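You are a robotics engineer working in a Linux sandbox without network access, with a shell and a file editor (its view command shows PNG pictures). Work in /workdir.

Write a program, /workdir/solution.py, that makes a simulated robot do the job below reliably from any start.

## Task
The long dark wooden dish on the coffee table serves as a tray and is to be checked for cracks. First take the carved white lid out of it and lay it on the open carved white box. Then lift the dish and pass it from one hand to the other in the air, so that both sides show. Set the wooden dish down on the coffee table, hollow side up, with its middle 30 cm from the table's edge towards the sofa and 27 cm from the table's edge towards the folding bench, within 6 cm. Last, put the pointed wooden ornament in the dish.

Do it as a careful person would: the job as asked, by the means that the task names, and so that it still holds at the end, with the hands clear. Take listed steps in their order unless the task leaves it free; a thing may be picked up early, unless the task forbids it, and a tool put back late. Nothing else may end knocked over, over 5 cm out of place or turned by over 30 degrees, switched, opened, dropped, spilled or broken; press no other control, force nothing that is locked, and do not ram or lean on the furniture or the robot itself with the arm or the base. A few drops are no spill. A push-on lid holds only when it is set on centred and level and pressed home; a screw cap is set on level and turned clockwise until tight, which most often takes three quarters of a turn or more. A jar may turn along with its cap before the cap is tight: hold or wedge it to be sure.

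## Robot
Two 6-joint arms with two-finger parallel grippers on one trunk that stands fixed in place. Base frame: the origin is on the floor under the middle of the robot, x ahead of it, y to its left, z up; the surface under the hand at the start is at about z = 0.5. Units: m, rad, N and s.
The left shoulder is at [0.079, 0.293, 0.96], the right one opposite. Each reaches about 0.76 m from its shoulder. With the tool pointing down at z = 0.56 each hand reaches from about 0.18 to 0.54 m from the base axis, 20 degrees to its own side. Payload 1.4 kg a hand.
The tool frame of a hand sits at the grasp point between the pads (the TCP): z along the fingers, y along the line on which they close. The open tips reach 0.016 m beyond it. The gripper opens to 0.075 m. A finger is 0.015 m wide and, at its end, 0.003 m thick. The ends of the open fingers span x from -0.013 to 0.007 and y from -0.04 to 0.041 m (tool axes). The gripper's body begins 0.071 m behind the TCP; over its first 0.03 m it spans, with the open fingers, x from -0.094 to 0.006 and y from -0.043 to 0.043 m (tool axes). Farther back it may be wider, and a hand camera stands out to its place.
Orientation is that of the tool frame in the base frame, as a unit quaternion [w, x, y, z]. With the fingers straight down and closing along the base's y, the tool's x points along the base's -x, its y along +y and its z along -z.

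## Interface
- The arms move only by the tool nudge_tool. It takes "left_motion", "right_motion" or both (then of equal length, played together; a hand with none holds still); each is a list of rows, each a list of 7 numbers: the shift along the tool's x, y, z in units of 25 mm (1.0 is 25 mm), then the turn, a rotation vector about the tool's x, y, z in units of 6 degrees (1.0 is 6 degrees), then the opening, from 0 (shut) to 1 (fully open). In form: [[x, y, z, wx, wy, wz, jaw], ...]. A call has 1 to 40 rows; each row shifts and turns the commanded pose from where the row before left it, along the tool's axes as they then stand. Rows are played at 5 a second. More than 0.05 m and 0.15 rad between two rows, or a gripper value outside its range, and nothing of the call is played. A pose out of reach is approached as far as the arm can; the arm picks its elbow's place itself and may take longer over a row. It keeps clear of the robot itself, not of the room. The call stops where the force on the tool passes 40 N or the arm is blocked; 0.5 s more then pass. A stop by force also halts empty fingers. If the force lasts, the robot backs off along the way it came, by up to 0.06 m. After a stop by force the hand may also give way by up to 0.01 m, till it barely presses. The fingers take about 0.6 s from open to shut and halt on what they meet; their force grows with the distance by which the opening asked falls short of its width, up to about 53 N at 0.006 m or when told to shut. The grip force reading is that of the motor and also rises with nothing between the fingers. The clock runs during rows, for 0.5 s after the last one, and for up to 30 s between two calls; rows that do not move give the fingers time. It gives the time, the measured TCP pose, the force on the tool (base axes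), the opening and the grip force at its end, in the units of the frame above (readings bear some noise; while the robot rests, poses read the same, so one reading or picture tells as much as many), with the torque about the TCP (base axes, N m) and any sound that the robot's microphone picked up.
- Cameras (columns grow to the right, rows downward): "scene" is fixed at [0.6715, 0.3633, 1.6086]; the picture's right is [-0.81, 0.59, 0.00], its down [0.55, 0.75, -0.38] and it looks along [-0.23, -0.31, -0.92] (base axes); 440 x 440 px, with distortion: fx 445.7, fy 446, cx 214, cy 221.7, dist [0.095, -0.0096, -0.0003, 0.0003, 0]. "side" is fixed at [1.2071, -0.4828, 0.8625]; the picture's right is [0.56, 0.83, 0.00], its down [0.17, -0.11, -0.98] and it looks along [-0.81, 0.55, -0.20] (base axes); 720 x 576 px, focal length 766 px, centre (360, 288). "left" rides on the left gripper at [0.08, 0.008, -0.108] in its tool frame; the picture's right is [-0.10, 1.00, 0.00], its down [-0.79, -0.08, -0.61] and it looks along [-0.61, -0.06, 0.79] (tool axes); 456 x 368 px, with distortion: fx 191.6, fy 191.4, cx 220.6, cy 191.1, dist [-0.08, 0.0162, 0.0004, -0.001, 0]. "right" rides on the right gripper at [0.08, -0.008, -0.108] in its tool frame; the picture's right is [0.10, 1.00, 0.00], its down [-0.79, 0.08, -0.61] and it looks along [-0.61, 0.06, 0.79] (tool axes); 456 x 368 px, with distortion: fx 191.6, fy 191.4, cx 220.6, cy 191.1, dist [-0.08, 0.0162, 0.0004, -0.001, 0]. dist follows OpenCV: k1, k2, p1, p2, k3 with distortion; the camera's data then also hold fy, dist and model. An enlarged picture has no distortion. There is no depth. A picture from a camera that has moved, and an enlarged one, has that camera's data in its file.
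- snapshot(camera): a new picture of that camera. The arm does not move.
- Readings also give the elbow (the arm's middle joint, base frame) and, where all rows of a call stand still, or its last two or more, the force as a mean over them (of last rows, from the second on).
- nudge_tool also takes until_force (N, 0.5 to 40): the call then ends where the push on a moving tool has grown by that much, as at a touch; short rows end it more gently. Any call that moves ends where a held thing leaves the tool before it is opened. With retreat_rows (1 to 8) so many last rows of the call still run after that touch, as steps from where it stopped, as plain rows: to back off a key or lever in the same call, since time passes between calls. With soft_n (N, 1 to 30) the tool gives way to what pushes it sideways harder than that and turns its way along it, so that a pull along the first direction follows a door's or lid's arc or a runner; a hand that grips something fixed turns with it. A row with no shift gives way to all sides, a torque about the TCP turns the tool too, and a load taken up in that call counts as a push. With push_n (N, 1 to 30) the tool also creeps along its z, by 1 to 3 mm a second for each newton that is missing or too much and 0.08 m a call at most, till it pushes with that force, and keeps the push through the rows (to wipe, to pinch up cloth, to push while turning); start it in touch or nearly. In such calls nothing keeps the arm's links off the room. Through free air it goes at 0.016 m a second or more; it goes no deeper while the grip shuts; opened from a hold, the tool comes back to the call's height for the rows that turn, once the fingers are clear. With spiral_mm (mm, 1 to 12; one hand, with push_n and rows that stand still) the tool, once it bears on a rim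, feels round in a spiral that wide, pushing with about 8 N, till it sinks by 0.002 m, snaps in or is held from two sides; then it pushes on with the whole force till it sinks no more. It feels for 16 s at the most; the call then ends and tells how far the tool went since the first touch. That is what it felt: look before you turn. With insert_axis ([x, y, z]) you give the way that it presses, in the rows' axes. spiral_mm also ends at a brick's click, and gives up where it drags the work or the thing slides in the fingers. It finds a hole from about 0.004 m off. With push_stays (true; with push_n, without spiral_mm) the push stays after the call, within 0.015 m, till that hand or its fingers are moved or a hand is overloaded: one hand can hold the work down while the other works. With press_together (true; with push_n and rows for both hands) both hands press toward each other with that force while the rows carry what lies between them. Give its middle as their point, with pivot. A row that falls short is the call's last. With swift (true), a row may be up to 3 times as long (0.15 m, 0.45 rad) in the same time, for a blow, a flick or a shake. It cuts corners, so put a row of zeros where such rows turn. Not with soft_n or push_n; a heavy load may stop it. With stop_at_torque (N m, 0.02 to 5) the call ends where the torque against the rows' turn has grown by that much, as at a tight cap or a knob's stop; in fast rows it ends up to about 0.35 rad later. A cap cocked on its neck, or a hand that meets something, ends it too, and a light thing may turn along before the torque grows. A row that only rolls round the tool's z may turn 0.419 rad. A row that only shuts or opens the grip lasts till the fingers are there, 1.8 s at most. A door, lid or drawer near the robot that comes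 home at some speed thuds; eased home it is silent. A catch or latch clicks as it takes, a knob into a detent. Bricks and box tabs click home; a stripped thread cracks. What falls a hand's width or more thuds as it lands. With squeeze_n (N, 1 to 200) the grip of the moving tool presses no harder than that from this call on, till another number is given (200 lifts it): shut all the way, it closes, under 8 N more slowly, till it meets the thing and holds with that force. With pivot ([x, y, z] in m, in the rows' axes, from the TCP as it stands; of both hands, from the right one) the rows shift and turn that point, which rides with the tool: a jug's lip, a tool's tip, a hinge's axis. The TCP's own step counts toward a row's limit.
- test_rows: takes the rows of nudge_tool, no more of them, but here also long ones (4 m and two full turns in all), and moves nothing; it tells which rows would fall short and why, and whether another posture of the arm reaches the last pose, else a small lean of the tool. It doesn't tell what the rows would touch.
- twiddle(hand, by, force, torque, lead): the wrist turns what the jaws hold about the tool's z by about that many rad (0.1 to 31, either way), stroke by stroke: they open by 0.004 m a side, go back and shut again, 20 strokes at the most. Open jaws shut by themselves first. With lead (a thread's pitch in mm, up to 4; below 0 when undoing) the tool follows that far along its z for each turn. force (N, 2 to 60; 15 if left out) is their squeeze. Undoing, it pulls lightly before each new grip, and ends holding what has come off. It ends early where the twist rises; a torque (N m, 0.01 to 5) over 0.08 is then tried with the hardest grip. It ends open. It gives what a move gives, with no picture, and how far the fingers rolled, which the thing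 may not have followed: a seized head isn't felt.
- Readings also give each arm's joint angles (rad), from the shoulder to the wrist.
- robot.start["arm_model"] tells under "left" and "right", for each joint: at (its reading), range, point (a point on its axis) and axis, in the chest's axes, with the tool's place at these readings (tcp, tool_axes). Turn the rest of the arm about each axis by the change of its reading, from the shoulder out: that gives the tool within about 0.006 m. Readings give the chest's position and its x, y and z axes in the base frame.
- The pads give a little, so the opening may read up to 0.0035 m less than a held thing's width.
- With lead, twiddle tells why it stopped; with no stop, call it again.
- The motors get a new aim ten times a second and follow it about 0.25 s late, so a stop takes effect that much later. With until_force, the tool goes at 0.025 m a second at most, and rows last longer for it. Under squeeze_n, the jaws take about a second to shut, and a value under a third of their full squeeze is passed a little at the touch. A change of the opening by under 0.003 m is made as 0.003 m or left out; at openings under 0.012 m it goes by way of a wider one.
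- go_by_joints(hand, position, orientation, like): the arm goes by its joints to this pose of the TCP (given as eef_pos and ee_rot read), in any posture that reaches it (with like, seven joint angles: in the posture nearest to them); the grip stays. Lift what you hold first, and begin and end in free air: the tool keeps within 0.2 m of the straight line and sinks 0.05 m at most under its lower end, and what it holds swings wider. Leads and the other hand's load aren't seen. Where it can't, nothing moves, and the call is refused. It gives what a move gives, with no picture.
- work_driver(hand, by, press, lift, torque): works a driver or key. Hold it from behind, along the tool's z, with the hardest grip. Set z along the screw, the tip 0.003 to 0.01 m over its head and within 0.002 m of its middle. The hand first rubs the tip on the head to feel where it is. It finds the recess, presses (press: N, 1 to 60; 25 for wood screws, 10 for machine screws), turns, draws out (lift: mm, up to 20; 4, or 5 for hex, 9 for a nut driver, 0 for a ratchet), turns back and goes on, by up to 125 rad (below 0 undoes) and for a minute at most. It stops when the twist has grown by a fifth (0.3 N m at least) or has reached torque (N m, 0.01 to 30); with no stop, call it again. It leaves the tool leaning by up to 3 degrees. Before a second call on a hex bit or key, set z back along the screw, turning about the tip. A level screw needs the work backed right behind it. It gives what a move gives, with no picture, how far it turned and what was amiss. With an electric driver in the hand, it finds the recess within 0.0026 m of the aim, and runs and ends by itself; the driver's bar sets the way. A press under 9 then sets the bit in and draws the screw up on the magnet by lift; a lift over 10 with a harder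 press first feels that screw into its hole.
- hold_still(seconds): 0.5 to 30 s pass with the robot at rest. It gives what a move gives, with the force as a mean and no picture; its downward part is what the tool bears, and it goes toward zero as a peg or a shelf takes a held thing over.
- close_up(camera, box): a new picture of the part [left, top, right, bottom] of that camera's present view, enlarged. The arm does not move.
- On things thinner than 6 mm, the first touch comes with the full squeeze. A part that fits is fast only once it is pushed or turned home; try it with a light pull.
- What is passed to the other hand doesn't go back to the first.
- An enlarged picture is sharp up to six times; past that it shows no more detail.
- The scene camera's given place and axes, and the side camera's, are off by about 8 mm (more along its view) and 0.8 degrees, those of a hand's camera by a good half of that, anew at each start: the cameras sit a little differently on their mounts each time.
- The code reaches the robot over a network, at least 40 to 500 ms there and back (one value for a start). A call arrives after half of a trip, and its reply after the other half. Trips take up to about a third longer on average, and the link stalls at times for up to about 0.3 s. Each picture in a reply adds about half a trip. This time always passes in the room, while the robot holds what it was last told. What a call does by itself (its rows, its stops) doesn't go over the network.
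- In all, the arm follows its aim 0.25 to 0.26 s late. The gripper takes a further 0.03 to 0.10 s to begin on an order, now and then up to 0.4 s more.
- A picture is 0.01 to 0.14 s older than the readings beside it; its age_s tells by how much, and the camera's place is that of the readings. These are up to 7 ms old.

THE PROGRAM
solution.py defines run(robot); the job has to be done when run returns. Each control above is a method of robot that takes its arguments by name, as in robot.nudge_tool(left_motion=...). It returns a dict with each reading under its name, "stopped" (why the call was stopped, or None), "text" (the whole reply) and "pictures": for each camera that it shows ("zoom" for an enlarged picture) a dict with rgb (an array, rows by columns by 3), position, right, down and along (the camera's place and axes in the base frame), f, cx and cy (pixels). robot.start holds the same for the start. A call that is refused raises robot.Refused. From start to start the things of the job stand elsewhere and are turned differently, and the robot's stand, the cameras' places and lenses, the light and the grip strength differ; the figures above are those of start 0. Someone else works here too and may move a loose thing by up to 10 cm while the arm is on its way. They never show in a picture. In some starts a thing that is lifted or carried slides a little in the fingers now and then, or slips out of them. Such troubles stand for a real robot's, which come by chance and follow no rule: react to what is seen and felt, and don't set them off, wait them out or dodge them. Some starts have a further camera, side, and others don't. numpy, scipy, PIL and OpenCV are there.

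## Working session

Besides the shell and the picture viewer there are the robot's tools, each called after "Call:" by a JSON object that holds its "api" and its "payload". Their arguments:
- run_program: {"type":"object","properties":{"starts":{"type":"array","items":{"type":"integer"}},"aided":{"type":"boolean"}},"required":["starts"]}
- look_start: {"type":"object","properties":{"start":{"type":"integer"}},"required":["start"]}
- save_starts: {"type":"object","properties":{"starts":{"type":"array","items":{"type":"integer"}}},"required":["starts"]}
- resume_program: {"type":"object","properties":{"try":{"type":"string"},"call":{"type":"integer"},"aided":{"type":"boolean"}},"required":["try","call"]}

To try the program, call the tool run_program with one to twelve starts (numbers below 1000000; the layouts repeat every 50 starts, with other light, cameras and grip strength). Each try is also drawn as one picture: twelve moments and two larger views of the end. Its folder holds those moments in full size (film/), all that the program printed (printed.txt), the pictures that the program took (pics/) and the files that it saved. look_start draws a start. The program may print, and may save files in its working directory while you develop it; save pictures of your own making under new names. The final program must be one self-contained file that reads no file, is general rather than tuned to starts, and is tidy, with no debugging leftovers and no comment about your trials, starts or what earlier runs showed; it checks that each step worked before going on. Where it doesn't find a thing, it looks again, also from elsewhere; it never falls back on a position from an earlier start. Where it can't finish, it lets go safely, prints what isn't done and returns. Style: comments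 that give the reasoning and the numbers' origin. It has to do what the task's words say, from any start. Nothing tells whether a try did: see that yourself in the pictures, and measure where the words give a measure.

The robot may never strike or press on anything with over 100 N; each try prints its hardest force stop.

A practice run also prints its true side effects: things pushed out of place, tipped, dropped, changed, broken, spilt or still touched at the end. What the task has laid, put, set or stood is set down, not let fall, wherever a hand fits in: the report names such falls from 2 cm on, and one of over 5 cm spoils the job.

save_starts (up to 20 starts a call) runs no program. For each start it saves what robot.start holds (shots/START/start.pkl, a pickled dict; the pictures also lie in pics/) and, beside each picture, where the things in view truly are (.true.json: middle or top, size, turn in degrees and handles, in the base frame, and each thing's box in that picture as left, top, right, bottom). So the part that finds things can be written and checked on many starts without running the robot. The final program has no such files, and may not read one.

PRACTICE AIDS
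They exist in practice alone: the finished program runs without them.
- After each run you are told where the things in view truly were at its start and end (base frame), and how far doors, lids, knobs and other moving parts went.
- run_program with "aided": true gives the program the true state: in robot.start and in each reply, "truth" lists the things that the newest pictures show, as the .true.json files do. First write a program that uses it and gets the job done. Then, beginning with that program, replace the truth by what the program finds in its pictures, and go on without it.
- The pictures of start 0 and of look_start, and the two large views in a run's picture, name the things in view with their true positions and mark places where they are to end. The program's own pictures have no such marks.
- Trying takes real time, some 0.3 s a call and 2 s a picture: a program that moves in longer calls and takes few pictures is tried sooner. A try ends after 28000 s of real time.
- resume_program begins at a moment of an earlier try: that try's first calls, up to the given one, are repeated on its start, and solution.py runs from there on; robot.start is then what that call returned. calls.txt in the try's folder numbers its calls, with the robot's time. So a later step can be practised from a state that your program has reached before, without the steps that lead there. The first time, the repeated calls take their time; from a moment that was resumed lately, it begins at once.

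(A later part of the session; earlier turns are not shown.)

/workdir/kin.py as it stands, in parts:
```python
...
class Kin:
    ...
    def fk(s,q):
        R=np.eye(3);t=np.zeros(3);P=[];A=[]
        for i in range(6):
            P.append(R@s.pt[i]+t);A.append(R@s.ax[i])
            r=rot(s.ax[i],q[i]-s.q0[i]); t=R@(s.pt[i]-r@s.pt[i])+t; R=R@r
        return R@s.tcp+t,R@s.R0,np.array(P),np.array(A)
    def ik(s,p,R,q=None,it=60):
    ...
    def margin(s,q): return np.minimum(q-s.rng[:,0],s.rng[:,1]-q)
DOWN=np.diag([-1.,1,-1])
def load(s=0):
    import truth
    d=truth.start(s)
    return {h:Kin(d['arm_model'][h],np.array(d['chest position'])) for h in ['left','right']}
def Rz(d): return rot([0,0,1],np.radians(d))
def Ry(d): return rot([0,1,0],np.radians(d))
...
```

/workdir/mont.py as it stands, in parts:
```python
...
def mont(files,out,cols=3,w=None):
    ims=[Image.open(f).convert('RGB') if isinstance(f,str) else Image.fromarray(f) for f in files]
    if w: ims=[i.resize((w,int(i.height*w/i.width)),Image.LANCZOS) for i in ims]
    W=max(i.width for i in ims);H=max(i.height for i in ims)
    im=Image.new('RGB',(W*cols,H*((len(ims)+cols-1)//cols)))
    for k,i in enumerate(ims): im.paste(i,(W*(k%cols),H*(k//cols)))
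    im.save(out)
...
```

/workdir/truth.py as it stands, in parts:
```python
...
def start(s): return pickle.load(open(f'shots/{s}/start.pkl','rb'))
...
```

View /workdir/v/a.png

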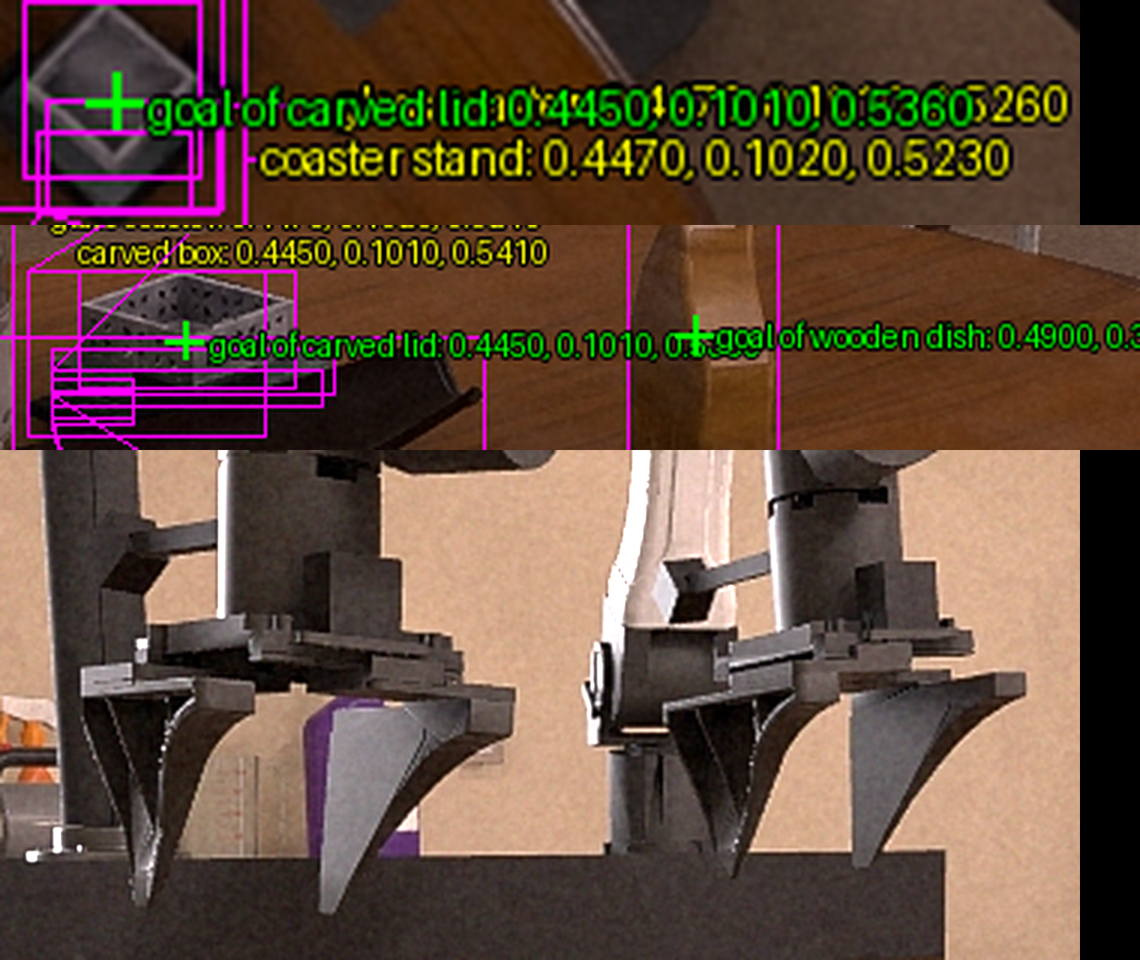

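```bash
cd /workdir; cat > k2.py <<'EOF'
from kin import *
np.set_printoptions(precision=2,suppress=True,linewidth=170)
K=load(); r=K['right']; l=K['left']
def ok(k,p,R):
    best=None
    for q0 in [k.q0]:
        q,e=k.ik(np.array(p),R,q0)
        if e<1e-3:
            P=k.fk(q)[2]; ext=np.linalg.norm(P[3]-P[1])
            return q,ext,k.margin(q).min()
    return None
def fmt(o): return '  --  ' if o is None else f'{o[1]:.3f}/{o[2]:.2f}'
tabs=[(0.42,0.23),(0.42,0.28),(0.42,0.33),(0.42,0.38),(0.47,0.28),(0.47,0.33),(0.47,0.38)]
print('lid pick / place11 / place101; tilt 10 20 30 40 50')
for tx,ty in tabs:
    lid=np.array([tx+0.075,ty-0.505,0.545]); box=np.array([tx-0.025,ty-0.279,0.57])
    print(tx,ty,[fmt(ok(r,lid,Ry(-a)@DOWN)) for a in (10,20,30,40)],[fmt(ok(r,box,Rz(11)@Ry(-a)@DOWN)) for a in (10,20,30,40,50)],[fmt(ok(r,box,Rz(101)@Ry(-a)@DOWN)) for a in (30,40,50)])
def frame(z,y):
    z=np.array(z,float);z/=np.linalg.norm(z);y=np.array(y,float);y-=z*(y@z);y/=np.linalg.norm(y)
    return np.c_[np.cross(y,z),y,z]
print('dish end, right')
for tx,ty in tabs:
    c=np.array([tx+0.075,ty-0.505,0.5]); D=Rz(60)
    p=c+D@[-0.20,0,0.072]; out=[]
    for sg in (1,-1):
        o=ok(r,p,D@frame([1,0,-0.44],[0,0,sg])); out.append(fmt(o)); 
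        if o: out.append(o[0])
    print(tx,ty,out)
print('dish side at goal, left')
for tx,ty in [(0.42,0.23),(0.42,0.38),(0.47,0.28),(0.47,0.38)]:
  for u,obl in [(0,0),(-0.04,0),(-0.04,25),(-0.08,30)]:
    out=[]
    for yaw in (-15,0,15,30,45,60):
        c=np.array([tx+0.02,ty,0.5]); D=Rz(yaw)
        n=np.array([-np.sign(u)*0.466*(abs(u)/0.2165)**0.77,-0.32,1]); a=Rz(obl)@[0,-1,0]; a[2]=-(a@n)
        oo=[ok(l,c+D@[u,0.05,0.03+0.057*(abs(u)/0.2165)**1.77],D@frame(a,n*sg)) for sg in (1,-1)]
        out.append(fmt(oo[0])+' '+fmt(oo[1]))
    print(tx,ty,u,obl,out)
EOF
python3 k2.py
```

```text
lid pick / place11 / place101; tilt 10 20 30 40 50
0.42 0.23 ['0.451/0.60', '0.413/0.68', '0.381/0.70', '0.358/0.67'] ['0.426/0.73', '0.391/0.79', '0.361/0.81', '0.339/0.78', '0.326/0.52'] ['0.397/0.77', '0.391/0.75', '0.390/0.69']
0.42 0.28 ['0.456/0.58', '0.419/0.67', '0.387/0.69', '0.364/0.67'] ['0.455/0.64', '0.422/0.73', '0.393/0.76', '0.371/0.75', '0.357/0.69'] ['0.419/0.72', '0.409/0.71', '0.404/0.68']
0.42 0.33 ['0.466/0.55', '0.430/0.64', '0.399/0.68', '0.375/0.66'] ['0.488/0.51', '0.456/0.63', '0.428/0.69', '0.406/0.70', '0.391/0.66'] ['0.447/0.65', '0.433/0.66', '0.424/0.63']
0.42 0.38 ['0.481/0.49', '0.446/0.60', '0.416/0.65', '0.392/0.64'] ['  --  ', '0.493/0.48', '0.466/0.58', '0.444/0.62', '0.429/0.60'] ['0.477/0.54', '0.461/0.57', '0.449/0.57']
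0.47 0.28 ['0.502/0.37', '0.464/0.55', '0.431/0.61', '0.405/0.62'] ['0.492/0.49', '0.457/0.63', '0.426/0.69', '0.401/0.70', '0.385/0.66'] ['0.460/0.61', '0.451/0.61', '0.447/0.59']
0.47 0.33 ['0.512/0.28', '0.474/0.51', '0.442/0.59', '0.416/0.60'] ['  --  ', '0.489/0.50', '0.459/0.60', '0.434/0.63', '0.417/0.61'] ['0.485/0.51', '0.472/0.54', '0.465/0.53']
0.47 0.38 ['  --  ', '0.489/0.44', '0.457/0.55', '0.432/0.57'] ['  --  ', '  --  ', '0.494/0.45', '0.470/0.53', '0.453/0.53'] ['0.513/0.29', '0.498/0.41', '0.487/0.43']
dish end, right
0.42 0.23 ['0.512/0.09', array([-0.79,  1.97,  0.51,  1.21,  0.49, -0.6 ]), '  --  ']
0.42 0.28 ['0.471/0.33', array([-0.7 ,  1.72,  1.09,  0.72,  0.45, -0.42]), '  --  ']
0.42 0.33 ['0.430/0.39', array([-0.6 ,  1.61,  1.41,  0.28,  0.42, -0.18]), '  --  ']
0.42 0.38 ['0.393/0.38', array([-0.47,  1.57,  1.65, -0.19,  0.42,  0.12]), '  --  ']
0.47 0.28 ['0.493/0.25', array([-0.63,  1.81,  0.84,  0.73,  0.43, -0.26]), '  --  ']
0.47 0.33 ['0.455/0.38', array([-0.53,  1.67,  1.22,  0.26,  0.41, -0.01]), '  --  ']
0.47 0.38 ['0.422/0.39', array([-0.41,  1.61,  1.47, -0.18,  0.43,  0.27]), '  --  ']
dish side at goal, left
0.42 0.23 0 0 ['  --     --  ', '  --     --  ', '  --   0.505/0.04', '  --   0.428/0.26', '  --   0.392/0.17', '  --     --  ']
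0.42 0.23 -0.04 0 ['  --     --  ', '  --     --  ', '  --   0.478/0.15', '  --   0.402/0.25', '  --   0.377/0.05', '  --     --  ']
0.42 0.23 -0.04 25 ['  --     --  ', '  --   0.438/0.28', '  --   0.384/0.24', '  --     --  ', '  --     --  ', '  --     --  ']
0.42 0.23 -0.08 30 ['  --   0.475/0.21', '  --   0.392/0.33', '  --   0.347/0.21', '  --     --  ', '  --     --  ', '  --     --  ']
0.42 0.38 0 0 ['  --     --  ', '  --     --  ', '  --     --  ', '  --     --  ', '  --   0.462/0.22', '  --   0.406/0.22']
0.42 0.38 -0.04 0 ['  --     --  ', '  --     --  ', '  --     --  ', '  --     --  ', '  --   0.435/0.26', '  --   0.386/0.19']
0.42 0.38 -0.04 25 ['  --     --  ', '  --     --  ', '  --   0.480/0.18', '  --   0.405/0.29', '  --   0.373/0.12', '  --     --  ']
0.42 0.38 -0.08 30 ['  --     --  ', '  --     --  ', '  --   0.432/0.32', '  --   0.363/0.31', '  --     --  ', '  --     --  ']
0.47 0.28 0 0 ['  --     --  ', '  --     --  ', '  --     --  ', '  --   0.483/0.15', '  --   0.430/0.20', '  --   0.404/0.09']
0.47 0.28 -0.04 0 ['  --     --  ', '  --     --  ', '  --     --  ', '  --   0.454/0.22', '  --   0.408/0.18', '  --     --  ']
0.47 0.28 -0.04 25 ['  --     --  ', '  --   0.500/0.09', '  --   0.427/0.26', '  --   0.394/0.18', '  --     --  ', '  --     --  ']
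0.47 0.28 -0.08 30 ['  --     --  ', '  --   0.450/0.30', '  --   0.384/0.30', '  --     --  ', '  --     --  ', '  --     --  ']
0.47 0.38 0 0 ['  --     --  ', '  --     --  ', '  --     --  ', '  --     --  ', '  --   0.478/0.16', '  --   0.430/0.19']
0.47 0.38 -0.04 0 ['  --     --  ', '  --     --  ', '  --     --  ', '  --     --  ', '  --   0.449/0.23', '  --   0.409/0.17']
0.47 0.38 -0.04 25 ['  --     --  ', '  --     --  ', '  --   0.493/0.13', '  --   0.425/0.25', '  --   0.395/0.15', '  --     --  ']
0.47 0.38 -0.08 30 ['  --     --  ', '  --     --  ', '  --   0.442/0.31', '  --   0.383/0.29', '  --     --  ', '  --     --  ']
```

```bash
cd /workdir
cat > mot.py <<'EOF'
import numpy as np, pickle
from scipy.spatial.transform import Rotation as Rot
np.set_printoptions(precision=4,suppress=True,linewidth=170)
def Rq(q): return Rot.from_quat([q[1],q[2],q[3],q[0]]).as_matrix()
def RV(v): return Rot.from_rotvec(v).as_matrix()
def rv(R): return Rot.from_matrix(R).as_rotvec()
DOWN=np.diag([-1.,1,-1])
def Rz(d): return RV([0,0,np.radians(d)])
def Ry(d): return RV([0,np.radians(d),0])
def Rx(d): return RV([np.radians(d),0,0])
def frame(z,y):
    z=np.array(z,float);z/=np.linalg.norm(z);y=np.array(y,float);y-=z*(y@z);y/=np.linalg.norm(y)
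    return np.c_[np.cross(y,z),y,z]
class Bot:
    def __init__(s,robot):
        s.r=robot; s.st=robot.start; s.jaw={h:(1.0 if s.st[h+'_finger_gap']>0.07 else 0.0) for h in ('left','right')}; s.log=[]; s.truth={}
        s.note(robot.start)
    def note(s,r):
        for t in r.get('truth',[]): s.truth[t['name']]=t
    def pose(s,h): return np.array(s.st[h+'_eef_pos']),Rq(s.st[h+'_ee_rot'])
    def rows(s,h,p1,R1,n):
        p0,R0=s.pose(h); w=rv(R0.T@R1); t=np.linspace(0,1,n+1); t=t*t*(3-2*t) if n>3 else t
        return [[*map(float,np.r_[(R0@RV(w*a)).T@(p1-p0)*(b-a)/0.025,w*(b-a)/np.radians(6)]),s.jaw[h]] for a,b in zip(t,t[1:])]
    def n(s,h,p1,R1,v=0.025,w=0.09):
        p0,R0=s.pose(h); return int(min(40,max(1,np.ceil(np.linalg.norm(p1-p0)/v),np.ceil(np.linalg.norm(rv(R0.T@R1))/w))))
    def move(s,h,p,R=None,v=0.025,w=0.09,**kw):
        p=np.array(p,float); R=s.pose(h)[1] if R is None else R
        s.st=s.r.nudge_tool(**{h+'_motion':s.rows(h,p,R,s.n(h,p,R,v,w))},**kw); s.note(s.st)
        q,Q=s.pose(h)
        print(h,'t',s.st['time'],'err mm',((q-p)*1000).round(1),'deg',np.degrees(rv(Q@R.T)).round(1),'F',s.st[h+'_wrist_force'],'gap',s.st[h+'_finger_gap'],s.st['stopped'] or '')
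    def grip(s,h,j,**kw):
        s.jaw[h]=j; s.st=s.r.nudge_tool(**{h+'_motion':[[0,0,0,0,0,0,j]]},**kw)
        print(h,'grip',j,'gap',s.st[h+'_finger_gap'],s.st[h+'_grip_force'],s.st[h+'_wrist_force'],s.st['stopped'] or '')
    def snap(s,cam,tag,box=None):
        r=s.r.snapshot(camera=cam) if box is None else s.r.close_up(camera=cam,box=box)
        s.note(r); p=r['pictures'][cam if box is None else 'zoom']
        s.log.append((tag,cam,p,{h:s.pose(h) for h in s.jaw},{k:dict(v) for k,v in s.truth.items()},{k:v for k,v in s.st.items() if k not in('pictures','truth')}))
        pickle.dump(s.log,open('log.pkl','wb')); return p
    def zoom(s,cam,tag,X,h):
        p=s.r.start['pictures'][cam] if not hasattr(s,'pics') else s.pics[cam]
        d=np.array(X)-p['position']; z=d@p['along']; c=np.array([p['cx']+p['f']*d@p['right']/z,p['cy']+p['f']*d@p['down']/z]);k=p['f']/z
        H,W=p['rgb'].shape[:2]
        return s.snap(cam,tag,[int(max(0,c[0]-k*h)),int(max(0,c[1]-k*h)),int(min(W,c[0]+k*h)),int(min(H,c[1]+k*h))])
    def park(s):
        s.st=s.r.nudge_tool(left_motion=s.rows('left',np.array([0.22,0.58,0.95]),Rz(45)@DOWN,20),right_motion=s.rows('right',np.array([0.22,-0.58,0.95]),Rz(-45)@DOWN,20))
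EOF
cat > e1.py <<'EOF'
def run(robot):
    b=Bot(robot); T=b.truth; b.park(); h='right'
    lid=np.array(T['carved lid']['centre']); R=Ry(-30)@DOWN
    b.move(h,lid+[-0.05,-0.05,0.2],R); b.snap(h,'far')
    for dz in (0.1,0.05,0.03):
        b.move(h,lid+[-0.01,0,dz],R); b.move(h,lid+[-0.01,0,dz],R);b.move(h,lid+[-0.01,0,dz],R)
        b.snap(h,f'full{dz}'); b.snap(h,f'zoom{dz}',[110,90,340,275])
    b.zoom('side','side',lid,0.15)
    b.move(h,lid+[-0.01,0,0.1],R)
    b.grip(h,0); b.snap(h,'shut',[110,90,340,275])
EOF
cat mot.py e1.py > solution.py
```

```text
(no output)
```

Call:
{"api": "run_program", "payload": {"starts": [0,3,18,30], "aided": true}}

```text
start 0: the program ran to its end; ended at 22 s after 22 calls; force stops 0; side effects: none; picture: runs/007_start0/film.png
truly, at the start (base frame, m): carved lid middle [0.545, -0.125, 0.535], turned -90.0 degrees; carved box middle [0.445, 0.101, 0.541], turned -79.0 degrees; wooden dish middle [0.545, -0.125, 0.546], turned -120.0 degrees; coffee table top [0.47, 0.38, 0.5], turned -90.0 degrees; wooden ornament middle [0.682, 0.157, 0.571], turned 158.0 degrees; glass lid middle [0.414, -0.03, 0.628], turned -90.0 degrees; jar candle middle [0.414, -0.03, 0.562], turned 148.0 degrees; glass coaster middle [0.447, 0.101, 0.526], turned -80.0 degrees; glass coaster middle [0.447, 0.102, 0.521], turned -81.0 degrees; glass coaster middle [0.447, 0.101, 0.516], turned -80.0 degrees; glass coaster middle [0.447, 0.102, 0.511], turned -82.0 degrees; coaster stand middle [0.447, 0.102, 0.523], turned -81.0 degrees
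truly, at the end (base frame, m): carved lid middle [0.545, -0.125, 0.535], turned -88.0 degrees; carved box middle [0.445, 0.101, 0.541], turned -79.0 degrees; wooden dish middle [0.545, -0.125, 0.546], turned -120.0 degrees; coffee table top [0.47, 0.38, 0.5], turned -90.0 degrees; wooden ornament middle [0.682, 0.157, 0.571], turned 158.0 degrees; glass lid middle [0.414, -0.03, 0.628], turned -90.0 degrees; jar candle middle [0.414, -0.03, 0.562], turned 148.0 degrees; glass coaster middle [0.447, 0.101, 0.526], turned -80.0 degrees; glass coaster middle [0.447, 0.102, 0.521], turned -81.0 degrees; glass coaster middle [0.447, 0.101, 0.516], turned -80.0 degrees; glass coaster middle [0.447, 0.102, 0.511], turned -82.0 degrees; coaster stand middle [0.447, 0.102, 0.523], turned -81.0 degrees
right t 9.7 err mm [-1.1 -2.1  3.5] deg [ 0.4  0.2 -0.1] F [-3.4, -2.0, 1.1] gap 0.075 
right t 11.5 err mm [3.7 0.5 2.6] deg [ 0.5 -0.7  0.3] F [-5.1, -2.0, 1.8] gap 0.075 
right t 12.3 err mm [ 0.6  0.8 -0.1] deg [ 0.  -0.1  0. ] F [-1.1, -0.6, 2.1] gap 0.075 
right t 13.2 err mm [ 0.5  0.8 -0.2] deg [ 0.  -0.1  0. ] F [-0.2, -0.5, 1.8] gap 0.075 
right t 14.5 err mm [-5.4 -1.9 -1.8] deg [-0.7  1.1  0. ] F [-4.0, -2.5, 3.4] gap 0.075 
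right t 15.3 err mm [1.1 0.5 0.2] deg [-0.1 -0.3 -0. ] F [-4.9, -2.4, 5.0] gap 0.075 
right t 16.2 err mm [1.7 0.9 0.5] deg [ 0.2 -0.4  0.1] F [-2.7, -0.3, 2.4] gap 0.075 
right t 17.4 err mm [-2.6 -0.8 -0.5] deg [-0.1  0.3 -0. ] F [-4.7, -2.4, 4.2] gap 0.075 
right t 18.2 err mm [3.8 1.1 2. ] deg [ 0.1 -0.4 -0.1] F [-6.3, -2.6, 4.0] gap 0.075 
right t 19.0 err mm [ 0.6  0.2 -0.4] deg [ 0.  -0.1 -0.1] F [0.8, 0.7, 0.7] gap 0.075 
right t 20.8 err mm [ -3.3  -1.3 -10.8] deg [-0.2  0.3 -0.1] F [4.8, 2.0, -4.5] gap 0.075 
right grip 0 gap 0.0 40.9 [3.5, 1.6, -3.4]

start 3: the program ran to its end; ended at 20 s after 22 calls; force stops 0; side effects: none; picture: runs/007_start3/film.png
truly, at the start (base frame, m): carved lid middle [0.495, -0.225, 0.535], turned -90.0 degrees; carved box middle [0.395, 0.001, 0.541], turned -79.0 degrees; wooden dish middle [0.495, -0.225, 0.546], turned -120.0 degrees; coffee table top [0.42, 0.28, 0.5], turned -90.0 degrees; wooden ornament middle [0.577, 0.166, 0.571], turned -93.0 degrees; glass lid middle [0.364, -0.13, 0.628], turned -90.0 degrees; glass coaster middle [0.397, 0.001, 0.526], turned -80.0 degrees; glass coaster middle [0.397, 0.002, 0.521], turned -81.0 degrees; jar candle middle [0.364, -0.13, 0.562], turned 148.0 degrees; glass coaster middle [0.397, 0.001, 0.516], turned -80.0 degrees; glass coaster middle [0.397, 0.002, 0.511], turned -82.0 degrees; coaster stand middle [0.397, 0.002, 0.523], turned -81.0 degrees
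truly, at the end (base frame, m): carved lid middle [0.495, -0.225, 0.535], turned -90.0 degrees; carved box middle [0.395, 0.001, 0.541], turned -79.0 degrees; wooden dish middle [0.495, -0.225, 0.546], turned -120.0 degrees; coffee table top [0.42, 0.28, 0.5], turned -90.0 degrees; wooden ornament middle [0.577, 0.166, 0.571], turned -93.0 degrees; glass lid middle [0.364, -0.13, 0.628], turned -90.0 degrees; jar candle middle [0.364, -0.13, 0.562], turned 148.0 degrees; glass coaster middle [0.397, 0.001, 0.526], turned -80.0 degrees; glass coaster middle [0.397, 0.002, 0.521], turned -81.0 degrees; glass coaster middle [0.397, 0.001, 0.516], turned -80.0 degrees; glass coaster middle [0.397, 0.002, 0.511], turned -82.0 degrees; coaster stand middle [0.397, 0.002, 0.523], turned -81.0 degrees
right t 8.7 err mm [-2.7 -1.1  2.4] deg [0.6 0.5 0.3] F [-2.2, -0.7, 1.9] gap 0.0749 
right t 10.4 err mm [ 1.6 -0.5  0.5] deg [-0.3 -0.1  0.2] F [-5.3, -1.7, 5.2] gap 0.0749 
right t 11.1 err mm [2.4 0.2 0.6] deg [-0.1 -0.3  0.1] F [0.8, 0.7, 1.3] gap 0.0749 
right t 11.9 err mm [2.9 0.4 0.4] deg [ 0.1 -0.5 -0.2] F [1.4, 0.9, 1.1] gap 0.0749 
right t 13.2 err mm [-3.9 -0.9  0.1] deg [-0.1  0.3 -0.3] F [-3.3, -0.8, 5.0] gap 0.0749 
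right t 14.0 err mm [3.4 0.3 0.7] deg [ 0.  -0.4 -0.1] F [-2.9, -0.5, 3.3] gap 0.0749 
right t 14.7 err mm [1.1 0.  0.2] deg [ 0.  -0.3  0. ] F [2.1, -0.1, -0.2] gap 0.0749 
right t 15.7 err mm [-6.5 -1.  -1.1] deg [-0.2  0.7 -0.1] F [-3.0, -1.6, 5.9] gap 0.0749 
right t 16.6 err mm [3.8 0.4 0.7] deg [ 0.1 -0.3  0.1] F [-2.6, -1.4, 3.9] gap 0.0749 
right t 17.3 err mm [4.  0.7 0.8] deg [ 0.1 -0.4  0.1] F [1.2, 0.0, 1.9] gap 0.0749 
right t 18.7 err mm [-5.3 -0.9 -8.4] deg [-0.1  0.6 -0. ] F [2.9, -0.1, -3.7] gap 0.0749 
right grip 0 gap 0.0 36.6 [1.9, 0.9, -3.7]

start 18: the program ran to its end; ended at 25 s after 22 calls; force stops 0; side effects: none; picture: runs/007_start18/film.png
truly, at the start (base frame, m): carved lid middle [0.495, -0.225, 0.535], turned -90.0 degrees; carved box middle [0.395, 0.001, 0.541], turned -79.0 degrees; wooden dish middle [0.495, -0.225, 0.546], turned -120.0 degrees; coffee table top [0.42, 0.28, 0.5], turned -90.0 degrees; wooden ornament middle [0.626, 0.119, 0.571], turned 11.0 degrees; glass lid middle [0.364, -0.13, 0.628], turned -90.0 degrees; glass coaster middle [0.397, 0.001, 0.526], turned -80.0 degrees; glass coaster middle [0.397, 0.002, 0.521], turned -81.0 degrees; glass coaster middle [0.397, 0.001, 0.516], turned -80.0 degrees; glass coaster middle [0.397, 0.002, 0.511], turned -82.0 degrees; coaster stand middle [0.397, 0.002, 0.523], turned -81.0 degrees; jar candle middle [0.364, -0.13, 0.562], turned 148.0 degrees
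truly, at the end (base frame, m): carved lid middle [0.495, -0.225, 0.535], turned -90.0 degrees; carved box middle [0.395, 0.001, 0.541], turned -79.0 degrees; wooden dish middle [0.495, -0.225, 0.546], turned -120.0 degrees; coffee table top [0.42, 0.28, 0.5], turned -90.0 degrees; wooden ornament middle [0.626, 0.119, 0.571], turned 11.0 degrees; glass lid middle [0.364, -0.13, 0.628], turned -90.0 degrees; jar candle middle [0.364, -0.13, 0.562], turned 148.0 degrees; glass coaster middle [0.397, 0.001, 0.526], turned -80.0 degrees; glass coaster middle [0.397, 0.002, 0.521], turned -81.0 degrees; glass coaster middle [0.397, 0.001, 0.516], turned -80.0 degrees; glass coaster middle [0.397, 0.002, 0.511], turned -82.0 degrees; coaster stand middle [0.397, 0.002, 0.523], turned -81.0 degrees
right t 9.1 err mm [-3.9 -1.9  1.2] deg [ 0.5  0.8 -0.4] F [-4.5, -2.7, 3.8] gap 0.0751 
right t 11.3 err mm [ 2.8 -0.6  2.9] deg [-0.2 -0.4  0.4] F [-2.5, -0.9, 3.1] gap 0.0751 
right t 12.2 err mm [2.3 0.5 0. ] deg [-0.1 -0.6  0.1] F [0.1, -0.9, 2.0] gap 0.0751 
right t 13.2 err mm [ 0.5  0.5 -0.5] deg [ 0.2 -0.  -0.2] F [-1.6, -1.0, 2.0] gap 0.0751 
right t 15.2 err mm [-1.8 -1.2  1. ] deg [ 0.1  0.6 -0.2] F [-3.1, -0.9, 4.1] gap 0.0751 
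right t 16.1 err mm [ 0.   0.3 -0.2] deg [ 0.1 -0.  -0.1] F [-1.6, -0.1, 2.3] gap 0.0751 
right t 17.1 err mm [ 0.1  0.3 -0.2] deg [ 0.1 -0.  -0.1] F [-2.3, 0.5, 3.7] gap 0.0751 
right t 18.8 err mm [-2.1  0.3 -0.2] deg [-0.1  0.2 -0. ] F [-3.2, -1.1, 4.9] gap 0.0751 
right t 19.8 err mm [3.3 1.2 1.1] deg [-0.1 -0.5  0.1] F [-2.4, -0.5, 3.2] gap 0.0751 
right t 20.8 err mm [2.6 0.1 0.3] deg [ 0.  -0.5  0. ] F [0.7, 0.1, 1.9] gap 0.0751 
right t 23.3 err mm [-4.  -1.2 -9.1] deg [-0.4  0.9  0. ] F [3.1, 0.6, -4.8] gap 0.0751 
right grip 0 gap 0.0 32.5 [0.9, 0.1, -2.5]

start 30: the program ran to its end; ended at 21 s after 22 calls; force stops 0; side effects: none; picture: runs/007_start30/film.png
truly, at the start (base frame, m): carved lid middle [0.545, -0.175, 0.535], turned -90.0 degrees; carved box middle [0.445, 0.051, 0.541], turned -79.0 degrees; wooden dish middle [0.545, -0.175, 0.546], turned -120.0 degrees; coffee table top [0.47, 0.33, 0.5], turned -90.0 degrees; wooden ornament middle [0.626, 0.206, 0.571], turned 107.0 degrees; glass lid middle [0.414, -0.08, 0.628], turned -90.0 degrees; glass coaster middle [0.447, 0.051, 0.526], turned -80.0 degrees; glass coaster middle [0.447, 0.052, 0.521], turned -81.0 degrees; glass coaster middle [0.447, 0.051, 0.516], turned -80.0 degrees; glass coaster middle [0.447, 0.052, 0.511], turned -82.0 degrees; coaster stand middle [0.447, 0.052, 0.523], turned -81.0 degrees; jar candle middle [0.414, -0.08, 0.562], turned 148.0 degrees
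truly, at the end (base frame, m): carved lid middle [0.545, -0.175, 0.535], turned -88.0 degrees; carved box middle [0.445, 0.051, 0.541], turned -79.0 degrees; wooden dish middle [0.545, -0.175, 0.546], turned -120.0 degrees; coffee table top [0.47, 0.33, 0.5], turned -90.0 degrees; wooden ornament middle [0.626, 0.206, 0.571], turned 107.0 degrees; glass lid middle [0.414, -0.08, 0.628], turned -90.0 degrees; jar candle middle [0.414, -0.08, 0.562], turned 148.0 degrees; glass coaster middle [0.447, 0.051, 0.526], turned -80.0 degrees; glass coaster middle [0.447, 0.052, 0.521], turned -81.0 degrees; glass coaster middle [0.447, 0.051, 0.516], turned -80.0 degrees; glass coaster middle [0.447, 0.052, 0.511], turned -82.0 degrees; coaster stand middle [0.447, 0.052, 0.523], turned -81.0 degrees
right t 9.1 err mm [ 3.3 -5.4  8.3] deg [-0.1 -0.6 -0.6] F [-2.6, -1.3, 2.6] gap 0.0749 
right t 11.0 err mm [ 2.4 -1.1  1.3] deg [-0.3 -0.3  0.3] F [-4.7, -2.3, 2.4] gap 0.0749 
right t 11.7 err mm [2.5 0.  1.3] deg [ 0.  -0.3 -0.1] F [-2.0, -0.5, 2.7] gap 0.0749 
right t 12.5 err mm [1.1 0.2 0.6] deg [ 0.  -0.1 -0.1] F [-1.6, -1.0, 2.3] gap 0.0749 
right t 13.8 err mm [-4.6 -1.7 -1.6] deg [-0.3  0.7 -0.2] F [-4.7, -1.9, 5.5] gap 0.0749 
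right t 14.6 err mm [1.8 0.8 1. ] deg [ 0.1 -0.3  0.1] F [-6.7, -1.7, 6.2] gap 0.0749 
right t 15.4 err mm [1.9 1.3 0.8] deg [ 0.1 -0.3  0.1] F [2.2, 1.2, -0.9] gap 0.0749 
right t 16.4 err mm [-5.5 -0.9 -2.9] deg [-0.1  0.6 -0. ] F [-4.4, -2.9, 3.1] gap 0.0749 
right t 17.1 err mm [ 2.1  0.3 -0. ] deg [ 0.1 -0.1 -0.1] F [-1.8, -1.7, 1.6] gap 0.0749 
right t 17.9 err mm [ 2.   0.7 -0.1] deg [-0.  -0.2  0.1] F [0.0, -0.1, 1.0] gap 0.0749 
right t 19.3 err mm [-3.4 -0.5 -7.7] deg [-0.   0.1  0.1] F [4.6, 1.5, -3.9] gap 0.0749 
right grip 0 gap 0.0 44.0 [1.9, 1.2, -3.4]
```

```bash
cd /workdir; cat runs/007_start0/printed.txt; python3 -c "
import pickle,mont
L=pickle.load(open('runs/007_start0/log.pkl','rb'))
mont.mont([l[2]['rgb'] for l in L if l[0] not in ('full0.05',)],'v/a.png',4,456)
print([(l[0],l[2]['f'],l[2]['cx'],l[2]['cy']) for l in L])"
```

```text
right t 9.7 err mm [-1.1 -2.1  3.5] deg [ 0.4  0.2 -0.1] F [-3.4, -2.0, 1.1] gap 0.075 
right t 11.5 err mm [3.7 0.5 2.6] deg [ 0.5 -0.7  0.3] F [-5.1, -2.0, 1.8] gap 0.075 
right t 12.3 err mm [ 0.6  0.8 -0.1] deg [ 0.  -0.1  0. ] F [-1.1, -0.6, 2.1] gap 0.075 
right t 13.2 err mm [ 0.5  0.8 -0.2] deg [ 0.  -0.1  0. ] F [-0.2, -0.5, 1.8] gap 0.075 
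right t 14.5 err mm [-5.4 -1.9 -1.8] deg [-0.7  1.1  0. ] F [-4.0, -2.5, 3.4] gap 0.075 
right t 15.3 err mm [1.1 0.5 0.2] deg [-0.1 -0.3 -0. ] F [-4.9, -2.4, 5.0] gap 0.075 
right t 16.2 err mm [1.7 0.9 0.5] deg [ 0.2 -0.4  0.1] F [-2.7, -0.3, 2.4] gap 0.075 
right t 17.4 err mm [-2.6 -0.8 -0.5] deg [-0.1  0.3 -0. ] F [-4.7, -2.4, 4.2] gap 0.075 
right t 18.2 err mm [3.8 1.1 2. ] deg [ 0.1 -0.4 -0.1] F [-6.3, -2.6, 4.0] gap 0.075 
right t 19.0 err mm [ 0.6  0.2 -0.4] deg [ 0.  -0.1 -0.1] F [0.8, 0.7, 0.7] gap 0.075 
right t 20.8 err mm [ -3.3  -1.3 -10.8] deg [-0.2  0.3 -0.1] F [4.8, 2.0, -4.5] gap 0.075 
right grip 0 gap 0.0 40.9 [3.5, 1.6, -3.4] 
[('far', 191.6, 220.6, 191.1), ('full0.1', 191.6, 220.6, 191.1), ('zoom0.1', 361.2, 218.0, 204.0), ('full0.05', 191.6, 220.6, 191.1), ('zoom0.05', 361.2, 218.0, 204.0), ('full0.03', 191.6, 220.6, 191.1), ('zoom0.03', 361.2, 218.0, 204.0), ('side', 1639.8, 514.2, -40.7), ('shut', 361.2, 218.0, 204.0)]
```

View /workdir/v/a.png

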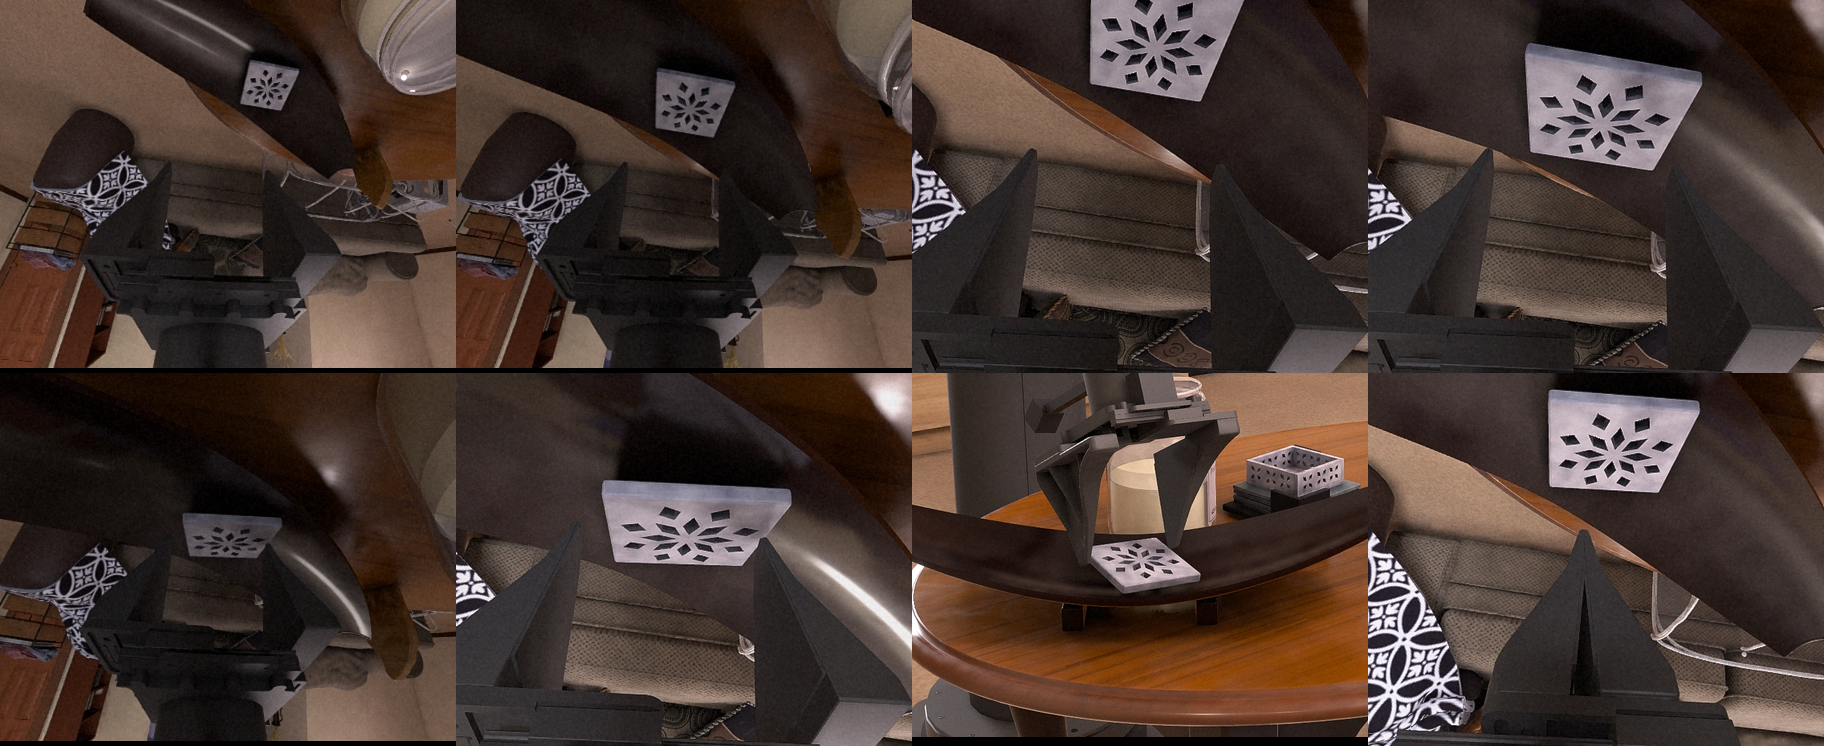

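```bash
cd /workdir
sed -i 's/^        print(/        say(/' mot.py
cat >> mot.py <<'EOF'
def say(*a): print(*a,file=open('dbg.txt','a'))
EOF
cat > e2.py <<'EOF'
def run(robot):
    s=Bot(robot)
    s.st=s.r.nudge_tool(left_motion=s.rows('left',np.array([0.2,0.55,0.88]),Rz(60)@Ry(20)@DOWN,20),right_motion=s.rows('right',np.array([0.2,-0.55,0.88]),Rz(-60)@Ry(20)@DOWN,20))
    say(s.st['text'])
    for h in ('left','right'):
        s.snap(h,'open',[100,130,340,324])
    s.snap('scene','scene')
    s.snap('right','full')
    s.grip('right',0.4); s.snap('right','half',[100,130,340,324])
EOF
cat mot.py e2.py > solution.py
```

```text
(no output)
```

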